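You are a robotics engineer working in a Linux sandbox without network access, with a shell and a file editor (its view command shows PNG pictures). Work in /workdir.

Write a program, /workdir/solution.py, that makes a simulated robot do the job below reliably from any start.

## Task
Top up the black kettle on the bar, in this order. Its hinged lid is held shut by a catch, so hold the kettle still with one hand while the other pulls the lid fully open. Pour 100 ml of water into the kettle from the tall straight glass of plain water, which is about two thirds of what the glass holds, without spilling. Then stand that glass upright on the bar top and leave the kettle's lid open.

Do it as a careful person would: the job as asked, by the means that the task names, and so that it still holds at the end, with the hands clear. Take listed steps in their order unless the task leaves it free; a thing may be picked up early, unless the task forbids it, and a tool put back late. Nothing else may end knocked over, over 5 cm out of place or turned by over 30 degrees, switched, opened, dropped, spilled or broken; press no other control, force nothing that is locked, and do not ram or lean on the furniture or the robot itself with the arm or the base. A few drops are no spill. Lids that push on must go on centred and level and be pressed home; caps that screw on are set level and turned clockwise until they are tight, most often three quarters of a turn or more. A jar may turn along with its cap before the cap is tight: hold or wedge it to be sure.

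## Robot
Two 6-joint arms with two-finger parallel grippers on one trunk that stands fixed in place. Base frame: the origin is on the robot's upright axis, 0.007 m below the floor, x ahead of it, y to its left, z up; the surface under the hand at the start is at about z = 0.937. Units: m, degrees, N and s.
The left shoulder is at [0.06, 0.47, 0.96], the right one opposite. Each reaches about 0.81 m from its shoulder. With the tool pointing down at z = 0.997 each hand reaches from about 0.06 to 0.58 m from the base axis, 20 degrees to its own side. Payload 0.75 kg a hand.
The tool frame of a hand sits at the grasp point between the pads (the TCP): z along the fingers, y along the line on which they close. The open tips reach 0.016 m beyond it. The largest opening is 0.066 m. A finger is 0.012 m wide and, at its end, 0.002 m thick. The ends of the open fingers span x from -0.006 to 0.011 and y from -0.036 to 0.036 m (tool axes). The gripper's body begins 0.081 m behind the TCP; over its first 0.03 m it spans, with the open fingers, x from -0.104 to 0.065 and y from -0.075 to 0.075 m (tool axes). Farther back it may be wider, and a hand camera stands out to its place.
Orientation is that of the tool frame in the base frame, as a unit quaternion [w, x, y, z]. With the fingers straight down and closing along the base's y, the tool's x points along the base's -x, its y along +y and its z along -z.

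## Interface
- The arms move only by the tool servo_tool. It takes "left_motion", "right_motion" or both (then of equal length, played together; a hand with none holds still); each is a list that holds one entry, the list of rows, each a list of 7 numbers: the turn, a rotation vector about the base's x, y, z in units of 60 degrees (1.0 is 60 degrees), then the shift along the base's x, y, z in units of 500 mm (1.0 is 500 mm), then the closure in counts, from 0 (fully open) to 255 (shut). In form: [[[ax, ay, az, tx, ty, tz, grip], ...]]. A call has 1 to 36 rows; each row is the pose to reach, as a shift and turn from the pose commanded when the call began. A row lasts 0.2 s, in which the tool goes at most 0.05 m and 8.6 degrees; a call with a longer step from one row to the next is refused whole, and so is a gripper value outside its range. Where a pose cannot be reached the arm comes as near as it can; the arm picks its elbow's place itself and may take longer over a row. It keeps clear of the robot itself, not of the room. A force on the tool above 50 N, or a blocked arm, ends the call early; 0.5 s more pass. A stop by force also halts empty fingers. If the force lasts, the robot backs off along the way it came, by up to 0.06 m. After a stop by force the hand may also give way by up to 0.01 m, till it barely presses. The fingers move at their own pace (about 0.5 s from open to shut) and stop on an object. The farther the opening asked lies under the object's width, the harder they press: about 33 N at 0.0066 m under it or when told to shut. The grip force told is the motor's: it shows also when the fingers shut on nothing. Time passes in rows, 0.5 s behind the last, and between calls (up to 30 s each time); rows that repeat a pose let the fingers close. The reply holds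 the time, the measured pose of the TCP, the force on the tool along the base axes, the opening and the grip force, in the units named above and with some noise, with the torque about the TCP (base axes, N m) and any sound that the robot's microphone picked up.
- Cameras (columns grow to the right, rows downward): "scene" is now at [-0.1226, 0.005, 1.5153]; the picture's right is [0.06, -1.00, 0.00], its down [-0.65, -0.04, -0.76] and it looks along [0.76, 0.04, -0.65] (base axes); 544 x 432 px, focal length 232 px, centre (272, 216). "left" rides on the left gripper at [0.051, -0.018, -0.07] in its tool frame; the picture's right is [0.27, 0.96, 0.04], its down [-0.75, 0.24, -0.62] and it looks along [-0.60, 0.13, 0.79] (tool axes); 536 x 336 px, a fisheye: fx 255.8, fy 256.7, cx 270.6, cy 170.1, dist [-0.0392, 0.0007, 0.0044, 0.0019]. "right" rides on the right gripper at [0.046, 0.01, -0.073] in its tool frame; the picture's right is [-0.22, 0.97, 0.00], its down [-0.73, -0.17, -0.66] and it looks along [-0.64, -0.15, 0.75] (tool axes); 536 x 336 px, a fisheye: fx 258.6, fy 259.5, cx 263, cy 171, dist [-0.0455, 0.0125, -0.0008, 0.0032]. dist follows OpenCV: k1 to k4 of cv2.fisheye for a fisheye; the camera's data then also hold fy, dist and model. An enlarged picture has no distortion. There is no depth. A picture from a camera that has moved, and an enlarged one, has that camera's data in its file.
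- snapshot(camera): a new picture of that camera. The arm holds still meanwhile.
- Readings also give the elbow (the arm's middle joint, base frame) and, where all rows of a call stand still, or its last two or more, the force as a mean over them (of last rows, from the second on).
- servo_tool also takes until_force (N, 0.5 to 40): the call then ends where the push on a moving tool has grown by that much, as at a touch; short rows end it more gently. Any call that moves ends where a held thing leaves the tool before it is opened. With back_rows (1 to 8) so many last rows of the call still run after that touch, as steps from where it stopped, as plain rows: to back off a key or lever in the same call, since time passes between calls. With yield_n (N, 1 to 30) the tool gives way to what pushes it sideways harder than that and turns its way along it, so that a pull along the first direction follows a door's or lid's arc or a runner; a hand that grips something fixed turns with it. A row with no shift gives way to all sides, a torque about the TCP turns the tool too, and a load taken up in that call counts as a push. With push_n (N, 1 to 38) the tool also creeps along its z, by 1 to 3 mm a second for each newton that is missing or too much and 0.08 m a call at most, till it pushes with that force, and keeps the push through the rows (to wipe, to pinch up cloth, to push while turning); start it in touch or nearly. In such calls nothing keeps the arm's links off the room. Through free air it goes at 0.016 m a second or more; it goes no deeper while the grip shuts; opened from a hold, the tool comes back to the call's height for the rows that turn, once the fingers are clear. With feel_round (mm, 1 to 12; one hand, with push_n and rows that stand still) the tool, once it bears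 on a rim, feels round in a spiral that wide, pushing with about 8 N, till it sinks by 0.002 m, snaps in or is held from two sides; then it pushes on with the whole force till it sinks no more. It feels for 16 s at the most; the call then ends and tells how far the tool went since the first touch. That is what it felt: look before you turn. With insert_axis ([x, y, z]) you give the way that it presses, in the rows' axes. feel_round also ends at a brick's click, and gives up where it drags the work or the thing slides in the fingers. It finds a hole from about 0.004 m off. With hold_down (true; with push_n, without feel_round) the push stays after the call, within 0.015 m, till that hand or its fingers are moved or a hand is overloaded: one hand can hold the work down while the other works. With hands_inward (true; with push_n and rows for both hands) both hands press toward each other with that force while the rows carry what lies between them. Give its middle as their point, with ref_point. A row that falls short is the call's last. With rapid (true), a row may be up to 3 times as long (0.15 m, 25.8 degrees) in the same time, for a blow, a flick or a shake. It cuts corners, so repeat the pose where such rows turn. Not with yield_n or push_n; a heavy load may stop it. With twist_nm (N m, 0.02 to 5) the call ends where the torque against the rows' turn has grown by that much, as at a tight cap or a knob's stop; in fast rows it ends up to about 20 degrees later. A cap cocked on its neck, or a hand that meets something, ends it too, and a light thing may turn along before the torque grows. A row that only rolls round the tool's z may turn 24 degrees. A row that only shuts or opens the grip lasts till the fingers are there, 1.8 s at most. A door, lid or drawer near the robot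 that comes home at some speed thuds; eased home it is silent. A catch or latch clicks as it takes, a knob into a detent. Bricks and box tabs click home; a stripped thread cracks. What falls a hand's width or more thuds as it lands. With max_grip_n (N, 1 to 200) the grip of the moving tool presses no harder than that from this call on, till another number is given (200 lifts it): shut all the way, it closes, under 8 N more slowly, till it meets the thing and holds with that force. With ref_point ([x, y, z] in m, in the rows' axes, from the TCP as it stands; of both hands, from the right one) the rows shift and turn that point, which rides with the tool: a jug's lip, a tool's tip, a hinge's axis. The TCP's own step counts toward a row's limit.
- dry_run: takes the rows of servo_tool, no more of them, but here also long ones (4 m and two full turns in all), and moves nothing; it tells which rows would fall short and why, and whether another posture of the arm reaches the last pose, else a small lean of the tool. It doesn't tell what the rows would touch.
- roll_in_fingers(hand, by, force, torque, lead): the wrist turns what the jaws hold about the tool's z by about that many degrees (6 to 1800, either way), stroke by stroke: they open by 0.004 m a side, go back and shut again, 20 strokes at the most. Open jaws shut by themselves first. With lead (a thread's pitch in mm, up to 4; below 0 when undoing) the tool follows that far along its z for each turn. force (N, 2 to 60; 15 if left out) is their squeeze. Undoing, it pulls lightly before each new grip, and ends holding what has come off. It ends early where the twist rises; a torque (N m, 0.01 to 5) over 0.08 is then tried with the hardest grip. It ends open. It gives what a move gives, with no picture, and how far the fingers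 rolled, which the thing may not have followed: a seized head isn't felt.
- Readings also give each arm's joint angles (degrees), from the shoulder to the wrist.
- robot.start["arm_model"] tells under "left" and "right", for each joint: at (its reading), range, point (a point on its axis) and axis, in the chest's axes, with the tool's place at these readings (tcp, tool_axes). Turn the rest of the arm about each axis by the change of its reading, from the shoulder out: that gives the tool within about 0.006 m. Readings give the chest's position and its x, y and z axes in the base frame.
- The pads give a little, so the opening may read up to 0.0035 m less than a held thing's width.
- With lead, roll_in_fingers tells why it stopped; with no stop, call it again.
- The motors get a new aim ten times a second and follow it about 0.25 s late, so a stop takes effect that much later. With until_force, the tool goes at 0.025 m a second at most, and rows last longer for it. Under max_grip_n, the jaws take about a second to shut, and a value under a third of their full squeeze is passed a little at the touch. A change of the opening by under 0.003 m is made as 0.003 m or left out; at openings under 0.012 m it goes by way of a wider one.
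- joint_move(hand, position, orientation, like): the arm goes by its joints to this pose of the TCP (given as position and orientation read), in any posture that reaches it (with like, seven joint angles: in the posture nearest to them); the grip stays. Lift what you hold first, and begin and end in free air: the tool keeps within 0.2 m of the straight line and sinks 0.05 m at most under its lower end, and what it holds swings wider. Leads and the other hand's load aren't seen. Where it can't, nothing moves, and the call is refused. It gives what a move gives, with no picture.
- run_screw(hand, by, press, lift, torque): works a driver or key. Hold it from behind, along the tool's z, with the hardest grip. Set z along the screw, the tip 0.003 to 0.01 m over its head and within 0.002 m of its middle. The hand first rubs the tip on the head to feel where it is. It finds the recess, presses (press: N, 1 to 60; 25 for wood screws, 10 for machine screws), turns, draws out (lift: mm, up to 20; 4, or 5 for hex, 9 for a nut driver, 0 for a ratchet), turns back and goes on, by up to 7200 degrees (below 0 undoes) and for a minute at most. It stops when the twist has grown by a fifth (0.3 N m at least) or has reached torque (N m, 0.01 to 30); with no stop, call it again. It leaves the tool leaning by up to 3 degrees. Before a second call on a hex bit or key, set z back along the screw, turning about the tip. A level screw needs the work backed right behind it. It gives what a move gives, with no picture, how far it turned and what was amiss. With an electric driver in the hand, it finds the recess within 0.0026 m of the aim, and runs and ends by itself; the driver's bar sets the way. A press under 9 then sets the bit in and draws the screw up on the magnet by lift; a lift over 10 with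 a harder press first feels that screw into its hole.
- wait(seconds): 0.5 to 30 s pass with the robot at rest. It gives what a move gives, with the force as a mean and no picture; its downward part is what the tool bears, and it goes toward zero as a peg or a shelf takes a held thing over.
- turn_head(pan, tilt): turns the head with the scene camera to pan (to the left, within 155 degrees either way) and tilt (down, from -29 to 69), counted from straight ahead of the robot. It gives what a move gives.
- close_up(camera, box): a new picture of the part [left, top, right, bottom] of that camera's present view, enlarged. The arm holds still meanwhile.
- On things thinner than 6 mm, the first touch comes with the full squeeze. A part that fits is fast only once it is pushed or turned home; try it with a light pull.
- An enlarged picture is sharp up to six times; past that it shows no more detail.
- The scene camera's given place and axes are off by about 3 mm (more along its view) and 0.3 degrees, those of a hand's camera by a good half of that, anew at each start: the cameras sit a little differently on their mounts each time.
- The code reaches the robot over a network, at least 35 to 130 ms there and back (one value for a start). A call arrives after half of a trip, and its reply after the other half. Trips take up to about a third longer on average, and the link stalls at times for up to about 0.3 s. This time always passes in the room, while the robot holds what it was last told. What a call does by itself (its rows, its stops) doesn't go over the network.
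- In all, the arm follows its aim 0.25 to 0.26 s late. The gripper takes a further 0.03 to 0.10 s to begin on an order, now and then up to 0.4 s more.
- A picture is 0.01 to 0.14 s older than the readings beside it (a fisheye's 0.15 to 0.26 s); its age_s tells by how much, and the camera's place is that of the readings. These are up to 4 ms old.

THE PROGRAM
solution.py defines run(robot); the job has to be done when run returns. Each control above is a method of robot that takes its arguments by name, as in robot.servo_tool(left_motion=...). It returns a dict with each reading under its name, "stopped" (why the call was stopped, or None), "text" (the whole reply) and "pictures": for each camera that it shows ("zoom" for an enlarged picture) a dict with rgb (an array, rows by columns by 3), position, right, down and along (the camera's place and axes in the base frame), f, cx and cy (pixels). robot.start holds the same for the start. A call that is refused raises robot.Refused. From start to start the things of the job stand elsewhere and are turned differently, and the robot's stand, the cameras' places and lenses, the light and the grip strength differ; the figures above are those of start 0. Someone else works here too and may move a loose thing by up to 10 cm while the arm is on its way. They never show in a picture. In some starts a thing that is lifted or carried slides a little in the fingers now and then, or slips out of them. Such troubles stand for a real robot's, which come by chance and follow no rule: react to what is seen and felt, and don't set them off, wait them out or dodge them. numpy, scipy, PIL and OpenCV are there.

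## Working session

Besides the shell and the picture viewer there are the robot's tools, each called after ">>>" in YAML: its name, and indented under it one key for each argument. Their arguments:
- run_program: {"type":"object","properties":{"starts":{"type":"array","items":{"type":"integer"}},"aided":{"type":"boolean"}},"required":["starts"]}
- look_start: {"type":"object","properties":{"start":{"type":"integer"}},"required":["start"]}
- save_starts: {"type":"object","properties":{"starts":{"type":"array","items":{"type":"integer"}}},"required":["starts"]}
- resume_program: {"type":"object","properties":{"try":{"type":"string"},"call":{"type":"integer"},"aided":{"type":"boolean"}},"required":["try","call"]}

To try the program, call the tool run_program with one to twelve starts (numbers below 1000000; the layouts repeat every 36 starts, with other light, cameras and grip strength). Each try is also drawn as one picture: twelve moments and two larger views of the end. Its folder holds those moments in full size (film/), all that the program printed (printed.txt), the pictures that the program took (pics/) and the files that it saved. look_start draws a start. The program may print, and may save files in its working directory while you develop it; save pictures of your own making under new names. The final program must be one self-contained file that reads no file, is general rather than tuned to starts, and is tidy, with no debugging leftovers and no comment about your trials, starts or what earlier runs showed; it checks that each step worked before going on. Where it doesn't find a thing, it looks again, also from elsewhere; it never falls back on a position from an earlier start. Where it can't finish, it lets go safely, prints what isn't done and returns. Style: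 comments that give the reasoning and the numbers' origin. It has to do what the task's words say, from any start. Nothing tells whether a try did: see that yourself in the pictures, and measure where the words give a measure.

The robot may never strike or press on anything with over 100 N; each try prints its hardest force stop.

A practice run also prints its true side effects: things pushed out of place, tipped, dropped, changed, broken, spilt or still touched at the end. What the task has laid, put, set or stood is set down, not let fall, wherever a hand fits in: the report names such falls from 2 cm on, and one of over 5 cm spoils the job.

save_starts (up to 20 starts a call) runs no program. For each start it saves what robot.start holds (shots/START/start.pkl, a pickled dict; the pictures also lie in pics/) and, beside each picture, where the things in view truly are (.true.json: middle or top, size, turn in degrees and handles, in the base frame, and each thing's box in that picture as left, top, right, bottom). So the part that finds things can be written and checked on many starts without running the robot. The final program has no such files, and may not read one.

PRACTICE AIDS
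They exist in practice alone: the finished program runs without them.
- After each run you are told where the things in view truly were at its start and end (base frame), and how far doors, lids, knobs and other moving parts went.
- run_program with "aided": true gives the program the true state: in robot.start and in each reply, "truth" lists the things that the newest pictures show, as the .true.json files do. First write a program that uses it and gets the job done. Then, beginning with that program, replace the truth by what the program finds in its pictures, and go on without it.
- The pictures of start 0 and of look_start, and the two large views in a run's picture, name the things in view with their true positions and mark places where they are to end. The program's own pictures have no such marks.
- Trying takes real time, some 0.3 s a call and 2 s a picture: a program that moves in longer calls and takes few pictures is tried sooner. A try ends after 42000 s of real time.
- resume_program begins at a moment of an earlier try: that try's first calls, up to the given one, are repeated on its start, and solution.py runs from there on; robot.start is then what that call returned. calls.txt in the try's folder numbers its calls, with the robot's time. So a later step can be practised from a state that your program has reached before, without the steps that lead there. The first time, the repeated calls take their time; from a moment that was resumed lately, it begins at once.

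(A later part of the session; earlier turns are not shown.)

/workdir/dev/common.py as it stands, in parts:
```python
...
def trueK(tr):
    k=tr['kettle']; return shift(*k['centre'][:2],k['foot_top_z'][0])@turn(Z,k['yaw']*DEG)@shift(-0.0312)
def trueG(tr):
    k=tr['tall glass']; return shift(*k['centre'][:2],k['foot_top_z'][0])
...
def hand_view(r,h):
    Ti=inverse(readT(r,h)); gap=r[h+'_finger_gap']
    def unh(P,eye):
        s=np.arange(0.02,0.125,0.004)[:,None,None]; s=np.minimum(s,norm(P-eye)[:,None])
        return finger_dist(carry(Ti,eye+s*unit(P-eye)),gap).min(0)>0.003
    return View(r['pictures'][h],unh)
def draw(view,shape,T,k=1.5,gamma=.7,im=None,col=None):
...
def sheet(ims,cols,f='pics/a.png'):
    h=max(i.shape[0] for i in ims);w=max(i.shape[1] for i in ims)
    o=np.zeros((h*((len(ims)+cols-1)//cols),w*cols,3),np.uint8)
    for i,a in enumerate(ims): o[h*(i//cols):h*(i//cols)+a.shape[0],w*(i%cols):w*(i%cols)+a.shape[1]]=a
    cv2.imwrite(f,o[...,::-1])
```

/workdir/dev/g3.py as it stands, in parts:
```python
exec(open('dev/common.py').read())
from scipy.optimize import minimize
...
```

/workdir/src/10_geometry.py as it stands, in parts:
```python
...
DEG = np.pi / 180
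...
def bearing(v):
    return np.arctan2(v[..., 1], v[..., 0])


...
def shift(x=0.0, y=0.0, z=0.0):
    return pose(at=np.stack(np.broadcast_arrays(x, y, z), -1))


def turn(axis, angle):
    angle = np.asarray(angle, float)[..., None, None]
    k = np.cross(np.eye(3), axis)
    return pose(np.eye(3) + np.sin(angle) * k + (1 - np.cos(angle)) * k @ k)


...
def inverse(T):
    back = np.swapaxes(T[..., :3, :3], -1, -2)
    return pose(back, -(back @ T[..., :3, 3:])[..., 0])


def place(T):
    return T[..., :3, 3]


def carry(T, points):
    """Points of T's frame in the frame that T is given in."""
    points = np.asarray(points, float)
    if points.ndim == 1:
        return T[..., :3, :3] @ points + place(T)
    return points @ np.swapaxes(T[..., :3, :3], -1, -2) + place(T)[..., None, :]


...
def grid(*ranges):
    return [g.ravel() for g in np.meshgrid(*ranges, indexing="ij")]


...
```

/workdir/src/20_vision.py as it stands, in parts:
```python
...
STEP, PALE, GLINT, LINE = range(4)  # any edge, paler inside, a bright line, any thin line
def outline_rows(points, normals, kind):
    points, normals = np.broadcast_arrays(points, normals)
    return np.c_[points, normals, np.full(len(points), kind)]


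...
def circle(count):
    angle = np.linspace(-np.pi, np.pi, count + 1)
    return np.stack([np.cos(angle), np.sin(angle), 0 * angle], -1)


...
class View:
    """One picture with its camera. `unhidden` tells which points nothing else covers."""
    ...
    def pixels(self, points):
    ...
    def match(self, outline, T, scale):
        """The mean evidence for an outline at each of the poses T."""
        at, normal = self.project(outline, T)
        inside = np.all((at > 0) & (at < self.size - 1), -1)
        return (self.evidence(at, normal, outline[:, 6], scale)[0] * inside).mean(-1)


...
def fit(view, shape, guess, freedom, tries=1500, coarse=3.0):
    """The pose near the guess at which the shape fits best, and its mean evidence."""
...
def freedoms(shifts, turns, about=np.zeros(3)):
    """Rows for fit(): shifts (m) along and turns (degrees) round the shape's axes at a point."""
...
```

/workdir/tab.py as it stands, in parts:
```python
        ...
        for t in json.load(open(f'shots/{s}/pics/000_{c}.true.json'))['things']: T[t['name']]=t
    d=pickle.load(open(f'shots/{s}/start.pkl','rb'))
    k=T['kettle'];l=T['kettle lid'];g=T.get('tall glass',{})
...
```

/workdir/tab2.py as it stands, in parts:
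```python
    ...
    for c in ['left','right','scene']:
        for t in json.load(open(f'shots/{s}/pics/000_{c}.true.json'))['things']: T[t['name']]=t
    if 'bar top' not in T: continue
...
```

View /workdir/pics/a.png

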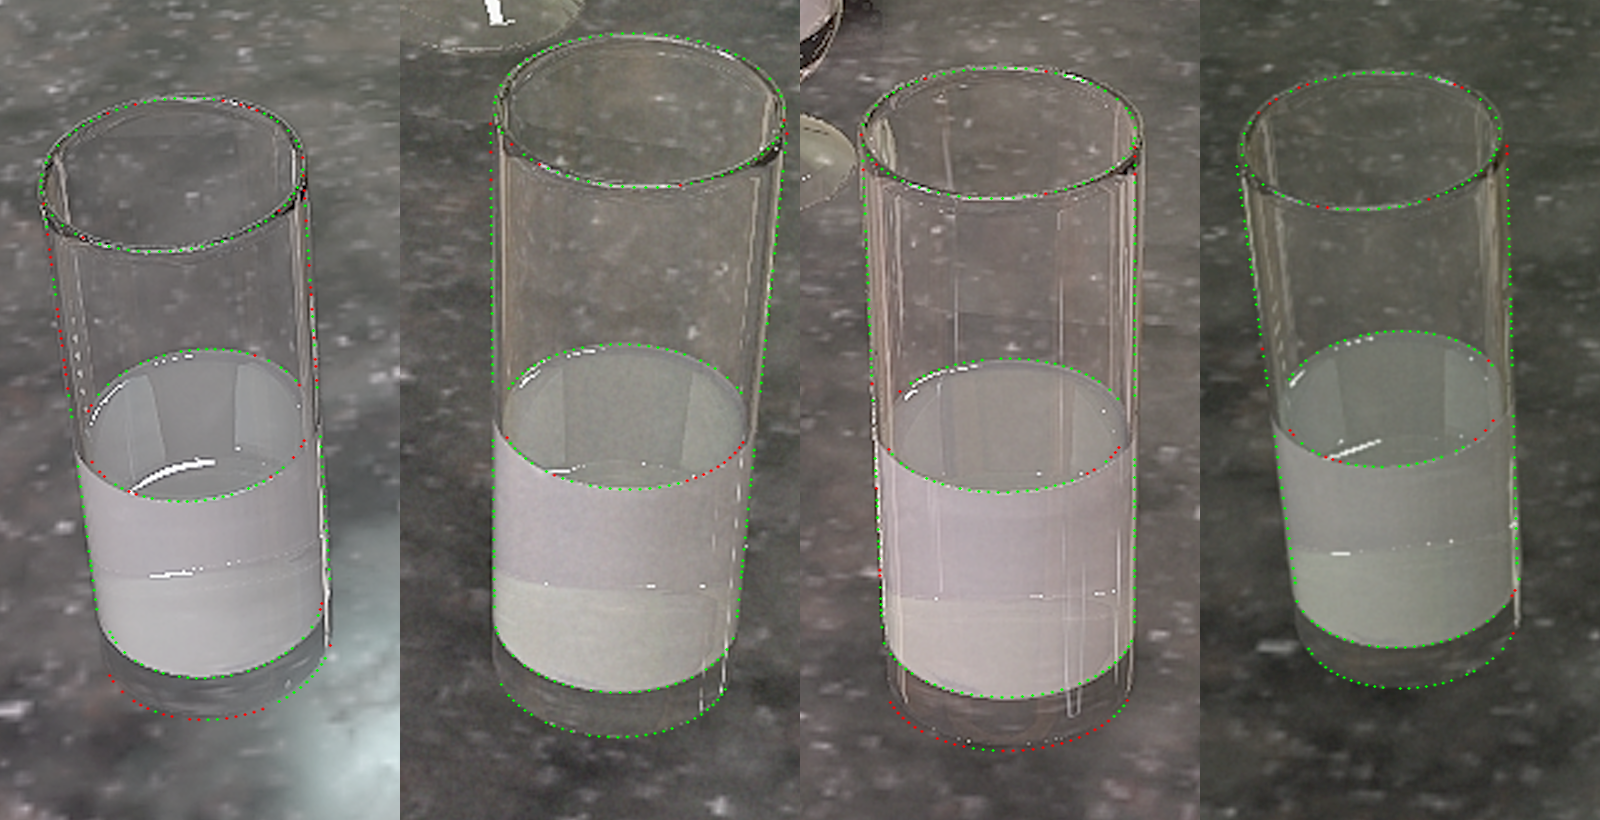

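```bash
cd /workdir
cat > dev/b1.py <<'E'
exec(open('dev/common.py').read())
BAR=np.array([0.745,1.21])/2
def bar_shape(eye,th=0.035):
    x,y=BAR
    return np.r_[outline_rows(np.linspace([-x,-y,-th],[-x,y,-th],120),-X-Z,STEP),outline_rows(np.linspace([-x,y,0],[0.15,y,0],50),Y,STEP),outline_rows(np.linspace([-x,-y,0],[0.0,-y,0],40),-Y,STEP),outline_rows(np.linspace([x,-.2,0],[x,.4,0],40),X,STEP)]
ims=[];out={}
for s in range(36):
    d=pickle.load(open(f'shots/{s}/start.pkl','rb')); v=View(d['pictures']['scene']); t=time.time()
    import json; T={t['name']:t for c in('left','right','scene') for t in json.load(open(f'shots/{s}/pics/000_{c}.true.json'))['things']}
    x,y,a=grid(np.arange(.54,.88,.015),np.arange(-.6,.6,.02),np.arange(-12,12.1,2)*DEG); P=shift(x,y,.93)@turn(Z,a)
    m=v.match(bar_shape(0)[::4],P,3.0); B,m=fit(v,bar_shape,P[np.argmax(m)],freedoms([.015,.02,.008],[0,0,1.5]),300)
    out[s]=(B,trueK(T),trueG(T))
    if 'bar top' in T: print(s,round(m,2),(place(B)-T['bar top']['top'])*1e3,round(bearing(B[:3,0])/DEG-T['bar top']['yaw']-90,1),end=' | ')
    else: print(s,round(m,2),end=' | ')
    a,b=np.meshgrid(np.arange(.6,-.7,-.004),np.arange(.4,-.4,-.004))
    u=v.pixels(carry(B,np.stack([b,a,0*a],-1))).astype(np.float32); im=cv2.remap(v.picture['rgb'],u[...,0],u[...,1],cv2.INTER_CUBIC); im=(255*(im/255.)**.7).astype(np.uint8)
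    im[::25,::5]=(0,255,0);im[::5,::25]=(0,255,0); im[100,::2]=(255,255,0); im[::2,150]=(255,255,0)
    g=carry(inverse(B),place(trueG(T))); cv2.circle(im,(int((.6-g[1])/.004),int((.4-g[0])/.004)),8,(255,0,255),1); cv2.putText(im,str(s),(4,195),0,.6,(255,255,255),2); ims.append(im)
print(time.time()-t); pickle.dump(out,open('dev/layouts.pkl','wb'))
sheet(ims,6)
E
python3 dev/b1.py
```

```text
0 0.66 | 1 0.65 [-11.2   2.9   9.2] -0.1 | 2 0.72 | 3 0.66 [-11.2  -2.5   6.4] 0.2 | 4 0.69 | 5 0.64 [-9.7 -0.2 -0.4] -0.6 | 6 0.7 [-11.2  -6.    5. ] -0.1 | 7 0.6 [-11.5   2.2   4.4] -0.4 | 8 0.75 [-11.5   3.4   5.3] -0.3 | 9 0.67 [-6.4  7.6  5.9] -0.1 | 10 0.59 [18.1 -6.3  6.3] 0.5 | 11 0.64 [-17.9  -5.4   5.5] 0.4 | 12 0.66 [-12.4  -0.2   3.4] -0.3 | 13 0.68 [-14.4  -2.7  10.2] 0.1 | 14 0.64 | 15 0.6 [-12.1  -2.3   6.5] 0.0 | 16 0.7 [-11.6   4.4   1.7] 0.0 | 17 0.73 [-9.9  3.   3. ] -0.6 | 18 0.63 [-8.6 -3.2  9.6] 0.5 | 19 0.69 [-12.5  -2.2   7.5] 0.4 | 20 0.69 | 21 0.67 | 22 0.72 [-12.7   8.9   7.9] -0.2 | 23 0.69 | 24 0.74 | 25 0.68 | 26 0.67 [-9.4 -1.6  5.1] -0.2 | 27 0.65 | 28 0.76 [-14.4   3.9  10.6] -0.1 | 29 0.65 [-10.6   1.3   4.4] -0.0 | 30 0.63 [-9.4 -6.4  1.5] -0.7 | 31 0.67 [-9.3 -0.6  5.7] -0.1 | 32 0.68 [-10.1   6.1   6.7] -0.7 | 33 0.71 [-10.5   3.9  11.4] 0.4 | 34 0.7 [-14.3   0.7   6.1] 0.2 | 35 0.66 [-16.   -2.1  10.3] 0.5 | 0.38961338996887207
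```

View /workdir/pics/a.png

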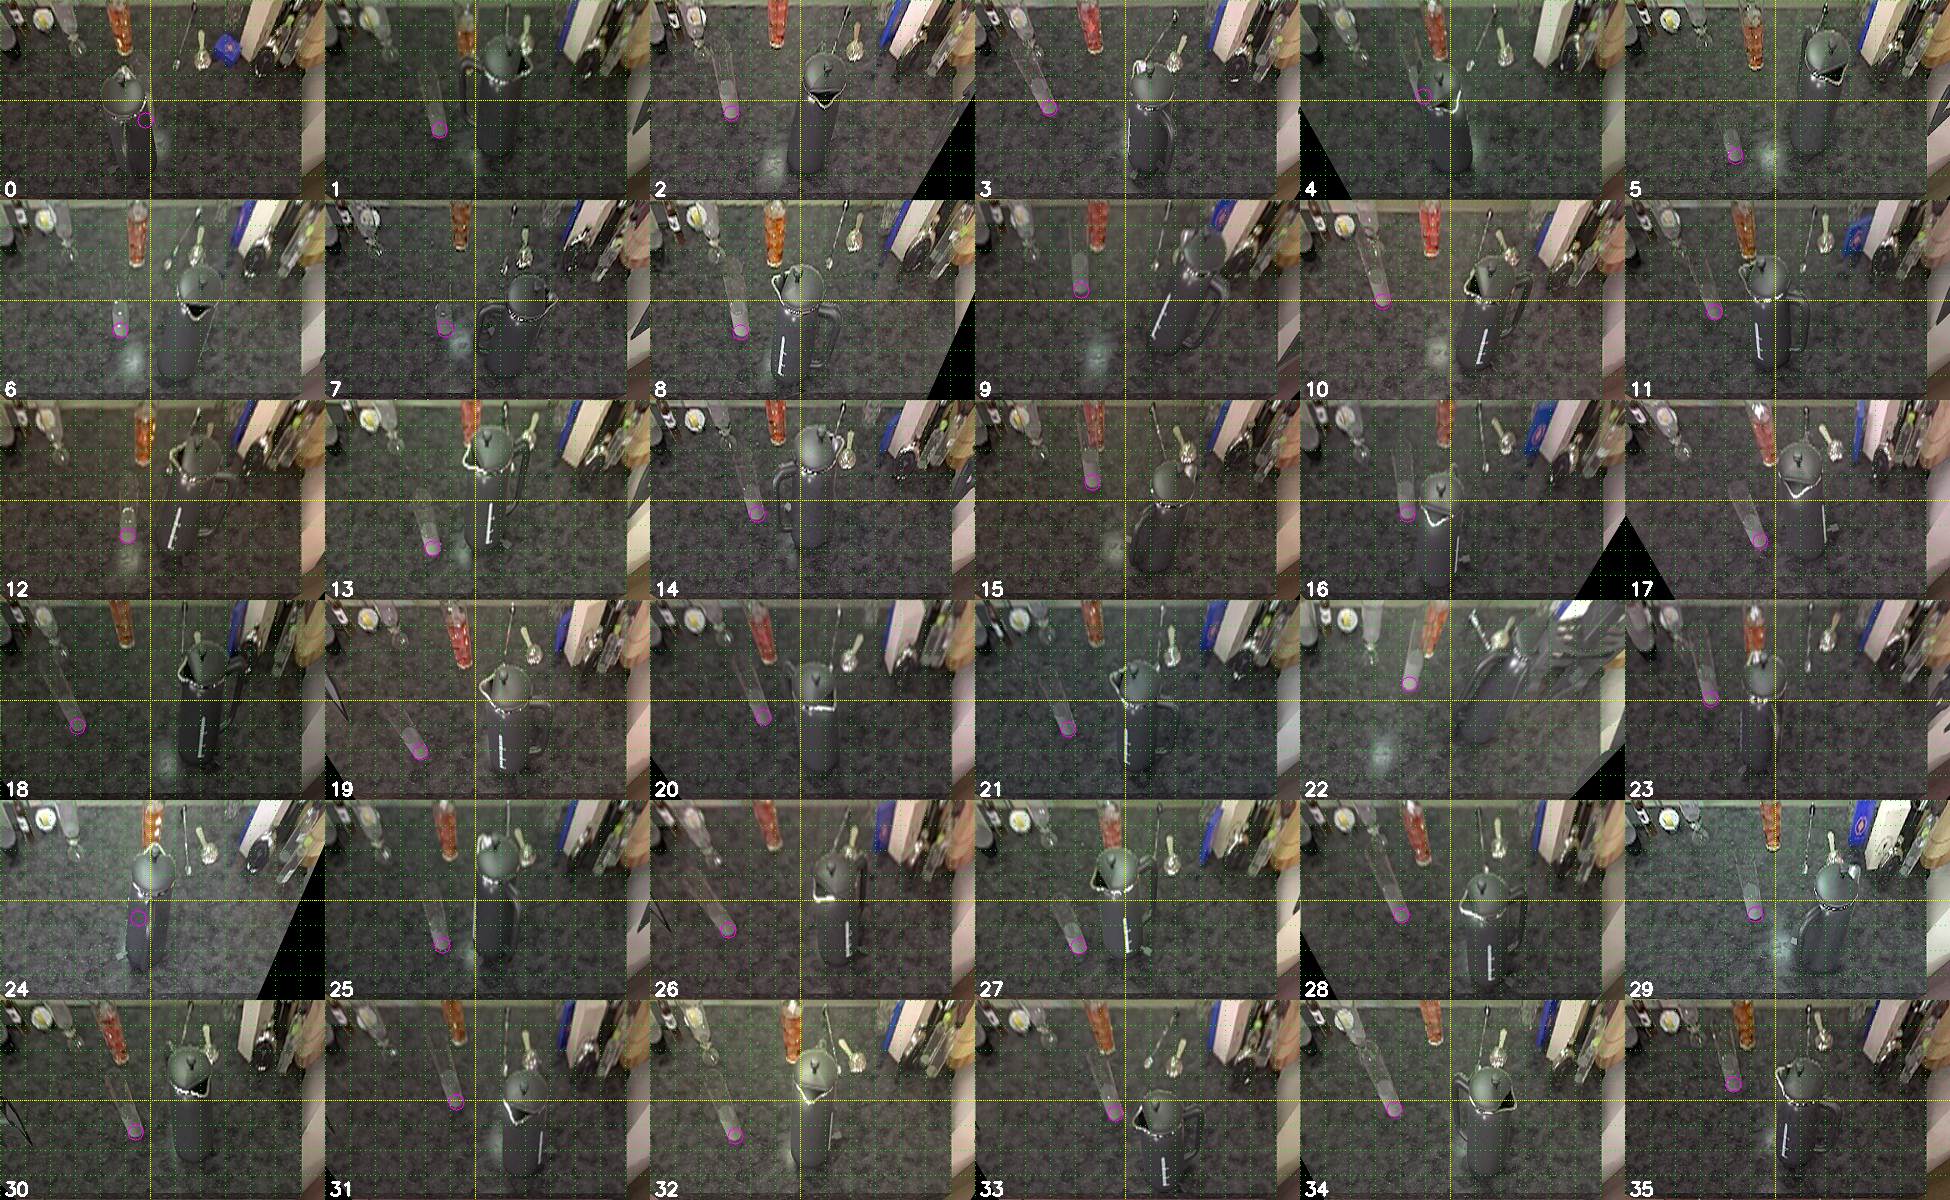

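```bash
cd /workdir && ls && cat src/10_geometry.py src/20_vision.py
```

```text
dev
mont.py
pics
runs
shots
solution.py
src
start0
tab.py
tab2.py
import cv2
import numpy as np
from scipy import ndimage
from scipy.spatial.transform import Rotation

DEG = np.pi / 180
X, Y, Z = np.eye(3)


class Trouble(Exception):
    """A step did not work; the message says what was seen or felt."""


# ---------------------------------------------------------------- geometry
# A pose is a 4 x 4 matrix. All helpers take stacks of them as well.

def norm(v):
    return np.linalg.norm(v, axis=-1)


def unit(v):
    return v / np.maximum(norm(v), 1e-12)[..., None]


def wrap(angle):
    return (angle + np.pi) % (2 * np.pi) - np.pi


def bearing(v):
    return np.arctan2(v[..., 1], v[..., 0])


def pose(axes=np.eye(3), at=np.zeros(3)):
    axes, at = np.asarray(axes), np.asarray(at)
    out = np.zeros(np.broadcast_shapes(axes.shape[:-2], at.shape[:-1]) + (4, 4))
    out[..., :3, :3], out[..., :3, 3], out[..., 3, 3] = axes, at, 1
    return out


def shift(x=0.0, y=0.0, z=0.0):
    return pose(at=np.stack(np.broadcast_arrays(x, y, z), -1))


def turn(axis, angle):
    angle = np.asarray(angle, float)[..., None, None]
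    k = np.cross(np.eye(3), axis)
    return pose(np.eye(3) + np.sin(angle) * k + (1 - np.cos(angle)) * k @ k)


def twist(step):
    """The pose of six numbers: a shift and a rotation vector."""
    return pose(Rotation.from_rotvec(step[..., 3:]).as_matrix(), step[..., :3])


def rotvec(T):
    return Rotation.from_matrix(T[..., :3, :3]).as_rotvec()


def inverse(T):
    back = np.swapaxes(T[..., :3, :3], -1, -2)
    return pose(back, -(back @ T[..., :3, 3:])[..., 0])


def place(T):
    return T[..., :3, 3]


def carry(T, points):
    """Points of T's frame in the frame that T is given in."""
    points = np.asarray(points, float)
    if points.ndim == 1:
        return T[..., :3, :3] @ points + place(T)
    return points @ np.swapaxes(T[..., :3, :3], -1, -2) + place(T)[..., None, :]


def glide(A, B, count=None):
    """Poses on the straight way from A (left out) to B, 1 cm or 3 degrees apart."""
    spin, way = rotvec(B @ inverse(A)), place(B) - place(A)
    count = count or 1 + int(max(norm(way) / 0.01, norm(spin) / (3 * DEG)))
    part = np.arange(1, count + 1)[:, None] / count
    return pose(Rotation.from_rotvec(part * spin).as_matrix() @ A[:3, :3], place(A) + part * way)


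def grid(*ranges):
    return [g.ravel() for g in np.meshgrid(*ranges, indexing="ij")]


def to_segment(points, a, b):
    a, way = np.asarray(a), np.subtract(b, a)
    part = np.clip((points - a) @ way / (way @ way), 0, 1)
    return norm(points - a - part[..., None] * way)


def to_corner(a, b):
    """Signed distance to a solid from the signed distances to two faces at right angles."""
    return np.hypot(np.maximum(a, 0), np.maximum(b, 0)) + np.minimum(np.maximum(a, b), 0)


# ---------------------------------------------------------------- the arms' build
# Lengths and ranges as robot.start["arm_model"] gives them. The wrist's axes meet in a
# point, so the joint angles of a pose follow in closed form. The left arm counts its
# first, fourth and sixth joint the other way round.
SHOULDER = {"left": np.array([0.06, 0.47, 0.96]), "right": np.array([0.06, -0.47, 0.96])}
SENSE = {"left": np.array([-1, 1, 1, -1, 1, -1]), "right": np.ones(6)}
UPPER_ARM, FOREARM, HAND, CRANK = 0.3059, 0.3000, 0.1998, 11.28 * DEG
LOWEST = np.array([-175, -104, 2, -175, -105, -175]) * DEG
HIGHEST = np.array([175, 70, 178, 175, 126, 175]) * DEG


def arm_frames(side, q):
    """Poses of the elbow and the tool at joint angles q."""
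    q = np.moveaxis(np.asarray(q), -1, 0)
    elbow = shift(*SHOULDER[side]) @ turn(Z, q[0]) @ turn(Y, q[1] + CRANK) @ shift(z=UPPER_ARM)
    wrist = elbow @ turn(Y, q[2] - CRANK) @ shift(z=FOREARM)
    return elbow, wrist @ turn(Z, q[3]) @ turn(Y, q[4]) @ turn(Z, q[5]) @ shift(z=HAND)


def tool_pose(side, q):
    return arm_frames(side, q)[1]


def joint_angles(side, T, bend):
    """Joint angles of tool pose T, elbow up, the wrist bent to side +1 or -1; NaN out of reach."""
    wrist = carry(T, [0, 0, -HAND]) - SHOULDER[side]
    cos = (norm(wrist) ** 2 - UPPER_ARM ** 2 - FOREARM ** 2) / (2 * UPPER_ARM * FOREARM)
    fold = np.arccos(np.where(np.abs(cos) < 1, cos, np.nan))
    lean = (np.arctan2(norm(wrist[..., :2]), wrist[..., 2])
            - np.arctan2(FOREARM * np.sin(fold), UPPER_ARM + FOREARM * cos))
    M = inverse(turn(Z, bearing(wrist)) @ turn(Y, lean + fold)) @ T
    return np.stack([bearing(wrist), lean - CRANK, fold + CRANK,
                     np.arctan2(bend * M[..., 1, 2], bend * M[..., 0, 2]),
                     bend * np.arccos(np.clip(M[..., 2, 2], -1, 1)),
                     np.arctan2(bend * M[..., 2, 1], -bend * M[..., 2, 0])], -1)


def leeway(q):
    """The angle left to the nearest joint end, straight elbow or straight wrist.

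    A straight wrist is as bad as an end: there a small turn of the tool swings two joints
    far round. Near a straight elbow a degree buys little reach, hence its offset.
    """
    ends = np.minimum(q - LOWEST, HIGHEST - q).min(-1)
    straight = np.minimum(q[..., 2] - CRANK - 10 * DEG, np.abs(q[..., 4]) - 6 * DEG)
    return np.nan_to_num(np.minimum(ends, straight), nan=-1.0)


def hand_balls(gap):
    """Balls (x, y, z, radius) that cover the hand, in the tool frame, measured off pictures."""
    finger = [(0.002, 0.002, 0.012, 0.005), (0.002, 0.005, -0.002, 0.007),
              (-0.006, 0.010, -0.018, 0.008), (0.009, 0.010, -0.018, 0.008),
              (-0.011, 0.015, -0.036, 0.011), (0.013, 0.015, -0.036, 0.011),
              (-0.015, 0.017, -0.054, 0.012), (0.019, 0.017, -0.054, 0.012),
              (0.0, 0.018, -0.074, 0.018)]
    fingers = [(x, s * (gap / 2 + y), z, r) for x, y, z, r in finger for s in (1, -1)]
    rail = [(x, y, -0.091, 0.015) for x in (-0.01, 0.01) for y in np.linspace(-0.063, 0.063, 6)]
    camera = [(0.055, 0.012, -0.079, 0.016), (0.055, -0.012, -0.079, 0.016)]
    bracket = [(-0.055, 0, -0.125, 0.024), (-0.088, 0, -0.115, 0.031)]
    wrist = [(-0.01, 0, -0.12, 0.034), (0, 0, -0.16, 0.03), (0, 0, -0.2, 0.036)]
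    return np.array(fingers + rail + camera + bracket + wrist)


def arm_balls(side, q, gap):
    """Centres and radii of the balls that cover hand and forearm; the fingertips come first."""
    elbow, tool = arm_frames(side, q)
    hand = hand_balls(gap)
    centres = carry(tool, hand[:, :3])
    part = np.linspace(0, 0.84, 6)[:, None]
    forearm = place(elbow)[..., None, :] * (1 - part) + centres[..., -1:, :] * part
    return np.concatenate([centres, forearm], -2), np.r_[hand[:, 3], np.full(6, 0.04)]


# ---------------------------------------------------------------- fitting outlines to pictures
# A black kettle on black stone and a clear glass give no colours to go by, but their shapes
# are known. An outline is an array of rows (point, outward normal, kind), and a thing is
# found by moving its outline till it lies on the picture's edges.
STEP, PALE, GLINT, LINE = range(4)  # any edge, paler inside, a bright line, any thin line


def outline_rows(points, normals, kind):
    points, normals = np.broadcast_arrays(points, normals)
    return np.c_[points, normals, np.full(len(points), kind)]


def rounded(corners, count):
    """Evenly spaced points on a polygon whose corners are cut three times (Chaikin)."""
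    p = np.array(corners, float)
    for _ in range(3):
        cuts = np.stack([0.75 * p[:-1] + 0.25 * p[1:], 0.25 * p[:-1] + 0.75 * p[1:]], 1)
        p = np.r_[p[:1], cuts.reshape(-1, p.shape[1]), p[-1:]]
    run = np.r_[0, np.cumsum(norm(np.diff(p, axis=0)))]
    at = np.linspace(0, run[-1], count)
    return np.stack([np.interp(at, run, column) for column in p.T], -1)


def circle(count):
    angle = np.linspace(-np.pi, np.pi, count + 1)
    return np.stack([np.cos(angle), np.sin(angle), 0 * angle], -1)


def lathe(profile, count):
    """A grid of points on the surface made by turning rows (radius, height) round z."""
    return profile[:, None, :1] * circle(count) + profile[:, None, 1:] * Z


def with_normals(points):
    normals = np.cross(np.gradient(points, axis=1, edge_order=2), np.gradient(points, axis=0))
    return np.concatenate([points, unit(normals)], -1)


def silhouette(surface, eye):
    """Where a surface grid turns away from the eye, as an outline."""
    facing = np.sum(surface[..., 3:] * (eye - surface[..., :3]), -1)
    found = []
    for s, f in ((surface, facing), (np.swapaxes(surface, 0, 1), facing.T)):
        cross = f[:-1] * f[1:] < 0
        part = (f[:-1][cross] / (f[:-1][cross] - f[1:][cross]))[:, None]
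        found.append(s[:-1][cross] * (1 - part) + s[1:][cross] * part)
    found = np.concatenate(found)
    return outline_rows(found[:, :3], unit(found[:, 3:]), STEP)


def in_sight(points, eye, distance, depth):
    """Whether each point's ray to the eye stays less than depth deep in a solid."""
    steps = np.r_[0.004:0.03:0.004, 0.03:0.4:0.012][:, None, None]
    steps = np.minimum(steps, norm(eye - points)[:, None])
    return distance(points + steps * unit(eye - points)).min(0) > -depth


class View:
    """One picture with its camera. `unhidden` tells which points nothing else covers."""

    def __init__(self, picture, unhidden=None):
        self.picture, self.unhidden = picture, unhidden
        axes = np.stack([picture[k] for k in ("right", "down", "along")], 1)
        self.camera = pose(axes, picture["position"])
        self.eye = place(self.camera)
        self.size = np.array(picture["rgb"].shape[1::-1])
        # On a log scale an edge is as strong in dim light as in bright; 25 tames the grain.
        self.tone = np.log(picture["rgb"].astype(np.float32) + 25)
        self.blurs = {}

    def pixels(self, points):
        p, pic = (points - self.eye) @ self.camera[:3, :3], self.picture
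        if pic.get("model") == "fisheye":
            off = np.arctan2(norm(p[..., :2]), p[..., 2])
            off = off * np.polyval([*pic["dist"][::-1], 1], np.minimum(off, 1.3) ** 2)
            flat = unit(p[..., :2]) * off[..., None]
        else:
            flat = p[..., :2] / np.maximum(p[..., 2:], 1e-3)
        return flat * [pic["f"], pic.get("fy", pic["f"])] + [pic["cx"] - 0.5, pic["cy"] - 0.5]

    def shows(self, points):
        at = self.pixels(points)
        inside = np.all((at > 3) & (at < self.size - 4), -1)
        if self.picture.get("model") == "fisheye":  # its corners are black
            inside &= norm(at - self.size / 2) < 0.47 * self.size[0]
        return inside

    def project(self, outline, T):
        """The pixels of an outline at pose T, and its unit normals in the picture."""
        at = self.pixels(carry(T, outline[:, :3]))
        return at, unit(self.pixels(carry(T, outline[:, :3] + 1e-4 * outline[:, 3:6])) - at)

    def visible(self, shape, T, spacing):
        """The part of a shape's outline that this picture shows, a point every few pixels."""
        outline = shape(carry(inverse(T), self.eye))
        outline = outline[self.shows(carry(T, outline[:, :3]))]
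        cell = np.floor(self.pixels(carry(T, outline[:, :3])) / spacing) @ [4, 4096] + outline[:, 6]
        outline = outline[np.sort(np.unique(cell, return_index=True)[1])]
        if self.unhidden and len(outline):
            outline = outline[self.unhidden(carry(T, outline[:, :3]), self.eye)]
        return outline

    def sample(self, at, blur):
        if blur not in self.blurs:
            self.blurs[blur] = cv2.GaussianBlur(self.tone, (0, 0), blur)
        flat = np.ascontiguousarray(at.reshape(-1, at.shape[-2], 2), np.float32)
        tones = cv2.remap(self.blurs[blur], flat, None, cv2.INTER_LINEAR, None, cv2.BORDER_REPLICATE)
        return tones.reshape(at.shape[:-1] + (3,))

    def evidence(self, at, normal, kind, scale):
        """How well (0 to 1) the picture shows each point's kind of edge, at `scale` pixels."""
        tangent = normal[..., ::-1] * [1, -1]

        def strip(offset):  # a mean along the edge keeps it and evens out the stone's specks
            middle = at + offset * scale * normal
            return sum(self.sample(middle + k * scale * tangent, 0.7 * scale) for k in (-2, 0, 2)) / 3

        inner, middle, outer = strip(-1.4), strip(0), strip(1.4)
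        step = norm(inner - outer) / np.sqrt(3)
        ridge = (middle - (inner + outer) / 2).mean(-1)
        # Where the tone also changes along the outline, the edge belongs to something else.
        clutter = norm(self.sample(at + 1.4 * scale * tangent, 0.7 * scale)
                       - self.sample(at - 1.4 * scale * tangent, 0.7 * scale)) / np.sqrt(3)
        strength = np.choose(kind.astype(int), [step, (inner - outer).mean(-1), 1.5 * ridge,
                                                np.maximum(2.5 * np.abs(ridge), step)])
        strength = np.maximum(strength, 0) ** 2
        return strength / (strength + 0.06 ** 2 + (1.5 * clutter) ** 2), np.sqrt(strength)

    def match(self, outline, T, scale):
        """The mean evidence for an outline at each of the poses T."""
        at, normal = self.project(outline, T)
        inside = np.all((at > 0) & (at < self.size - 1), -1)
        return (self.evidence(at, normal, outline[:, 6], scale)[0] * inside).mean(-1)


def refine(view, shape, guess, freedom, state, scales):
    """Pull an outline onto the edges near it; returns the new state.

    The pose is guess @ twist(state @ freedom): each row of `freedom` is a motion of one
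    standard deviation, so what the picture cannot tell stays near the guess. Each point
    weighs all edges along its normal, with a window that narrows from pass to pass.
    """
    def posed(s):
        return guess @ twist(s @ freedom)

    for scale in scales:
        outline = view.visible(shape, posed(state), 2 + 1.5 * scale)
        if len(outline) < 12:
            break
        at, normal = view.project(outline, posed(state))
        nudged = view.project(outline, posed(state + 0.01 * np.eye(len(state))))[0]
        slope = np.sum((nudged - at) * normal, -1).T / 0.01
        offsets = np.arange(-5, 5.1, 0.5)[:, None] * scale
        likely, strength = view.evidence(at + offsets[..., None] * normal, normal, outline[:, 6], scale)
        crest = strength / np.maximum(ndimage.maximum_filter1d(strength, 7, axis=0), 1e-6)
        likely = likely * crest ** 6
        change = np.zeros(len(state))
        for window in np.array([2.5, 2, 1.5, 1.2, 1, 0.8, 0.8, 0.8]) * scale:
            weight = likely * np.exp(-0.5 * ((offsets - slope @ change) / window) ** 2)
            weight /= (weight.sum(0) + 0.25) * (2.5 * window) ** 2
            change = np.linalg.solve((slope.T * weight.sum(0)) @ slope + np.eye(len(state)),
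                                     slope.T @ (weight * offsets).sum(0) - state)
        state = state + change
    return state


def fit(view, shape, guess, freedom, tries=1500, coarse=3.0):
    """The pose near the guess at which the shape fits best, and its mean evidence."""
    outline = view.visible(shape, guess, 3 * coarse)
    if len(outline) < 12:
        return guess, 0.0
    states = np.random.default_rng(0).normal(size=(tries, len(freedom)))
    states[0] = 0
    marks = view.match(outline, guess @ twist(states @ freedom), coarse)
    best = guess, 0.0
    for index in {0, *np.argsort(-marks)[:4]}:
        state = refine(view, shape, guess, freedom, states[index], (coarse, coarse, 1.6, 1.0, 1.0))
        found = guess @ twist(state @ freedom)
        outline = view.visible(shape, found, 3.5)
        mark = view.match(outline, found, 1.0) if len(outline) >= 30 else 0.0
        if mark > best[1]:
            best = found, float(mark)
    return best


def freedoms(shifts, turns, about=np.zeros(3)):
    """Rows for fit(): shifts (m) along and turns (degrees) round the shape's axes at a point."""
    spins = np.diag(np.broadcast_to(turns, 3)) * DEG
    rows = np.r_[np.c_[np.diag(np.broadcast_to(shifts, 3)), np.zeros((3, 3))],
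                 np.c_[np.cross(about, spins), spins]]
    return rows[rows.any(1)]
```

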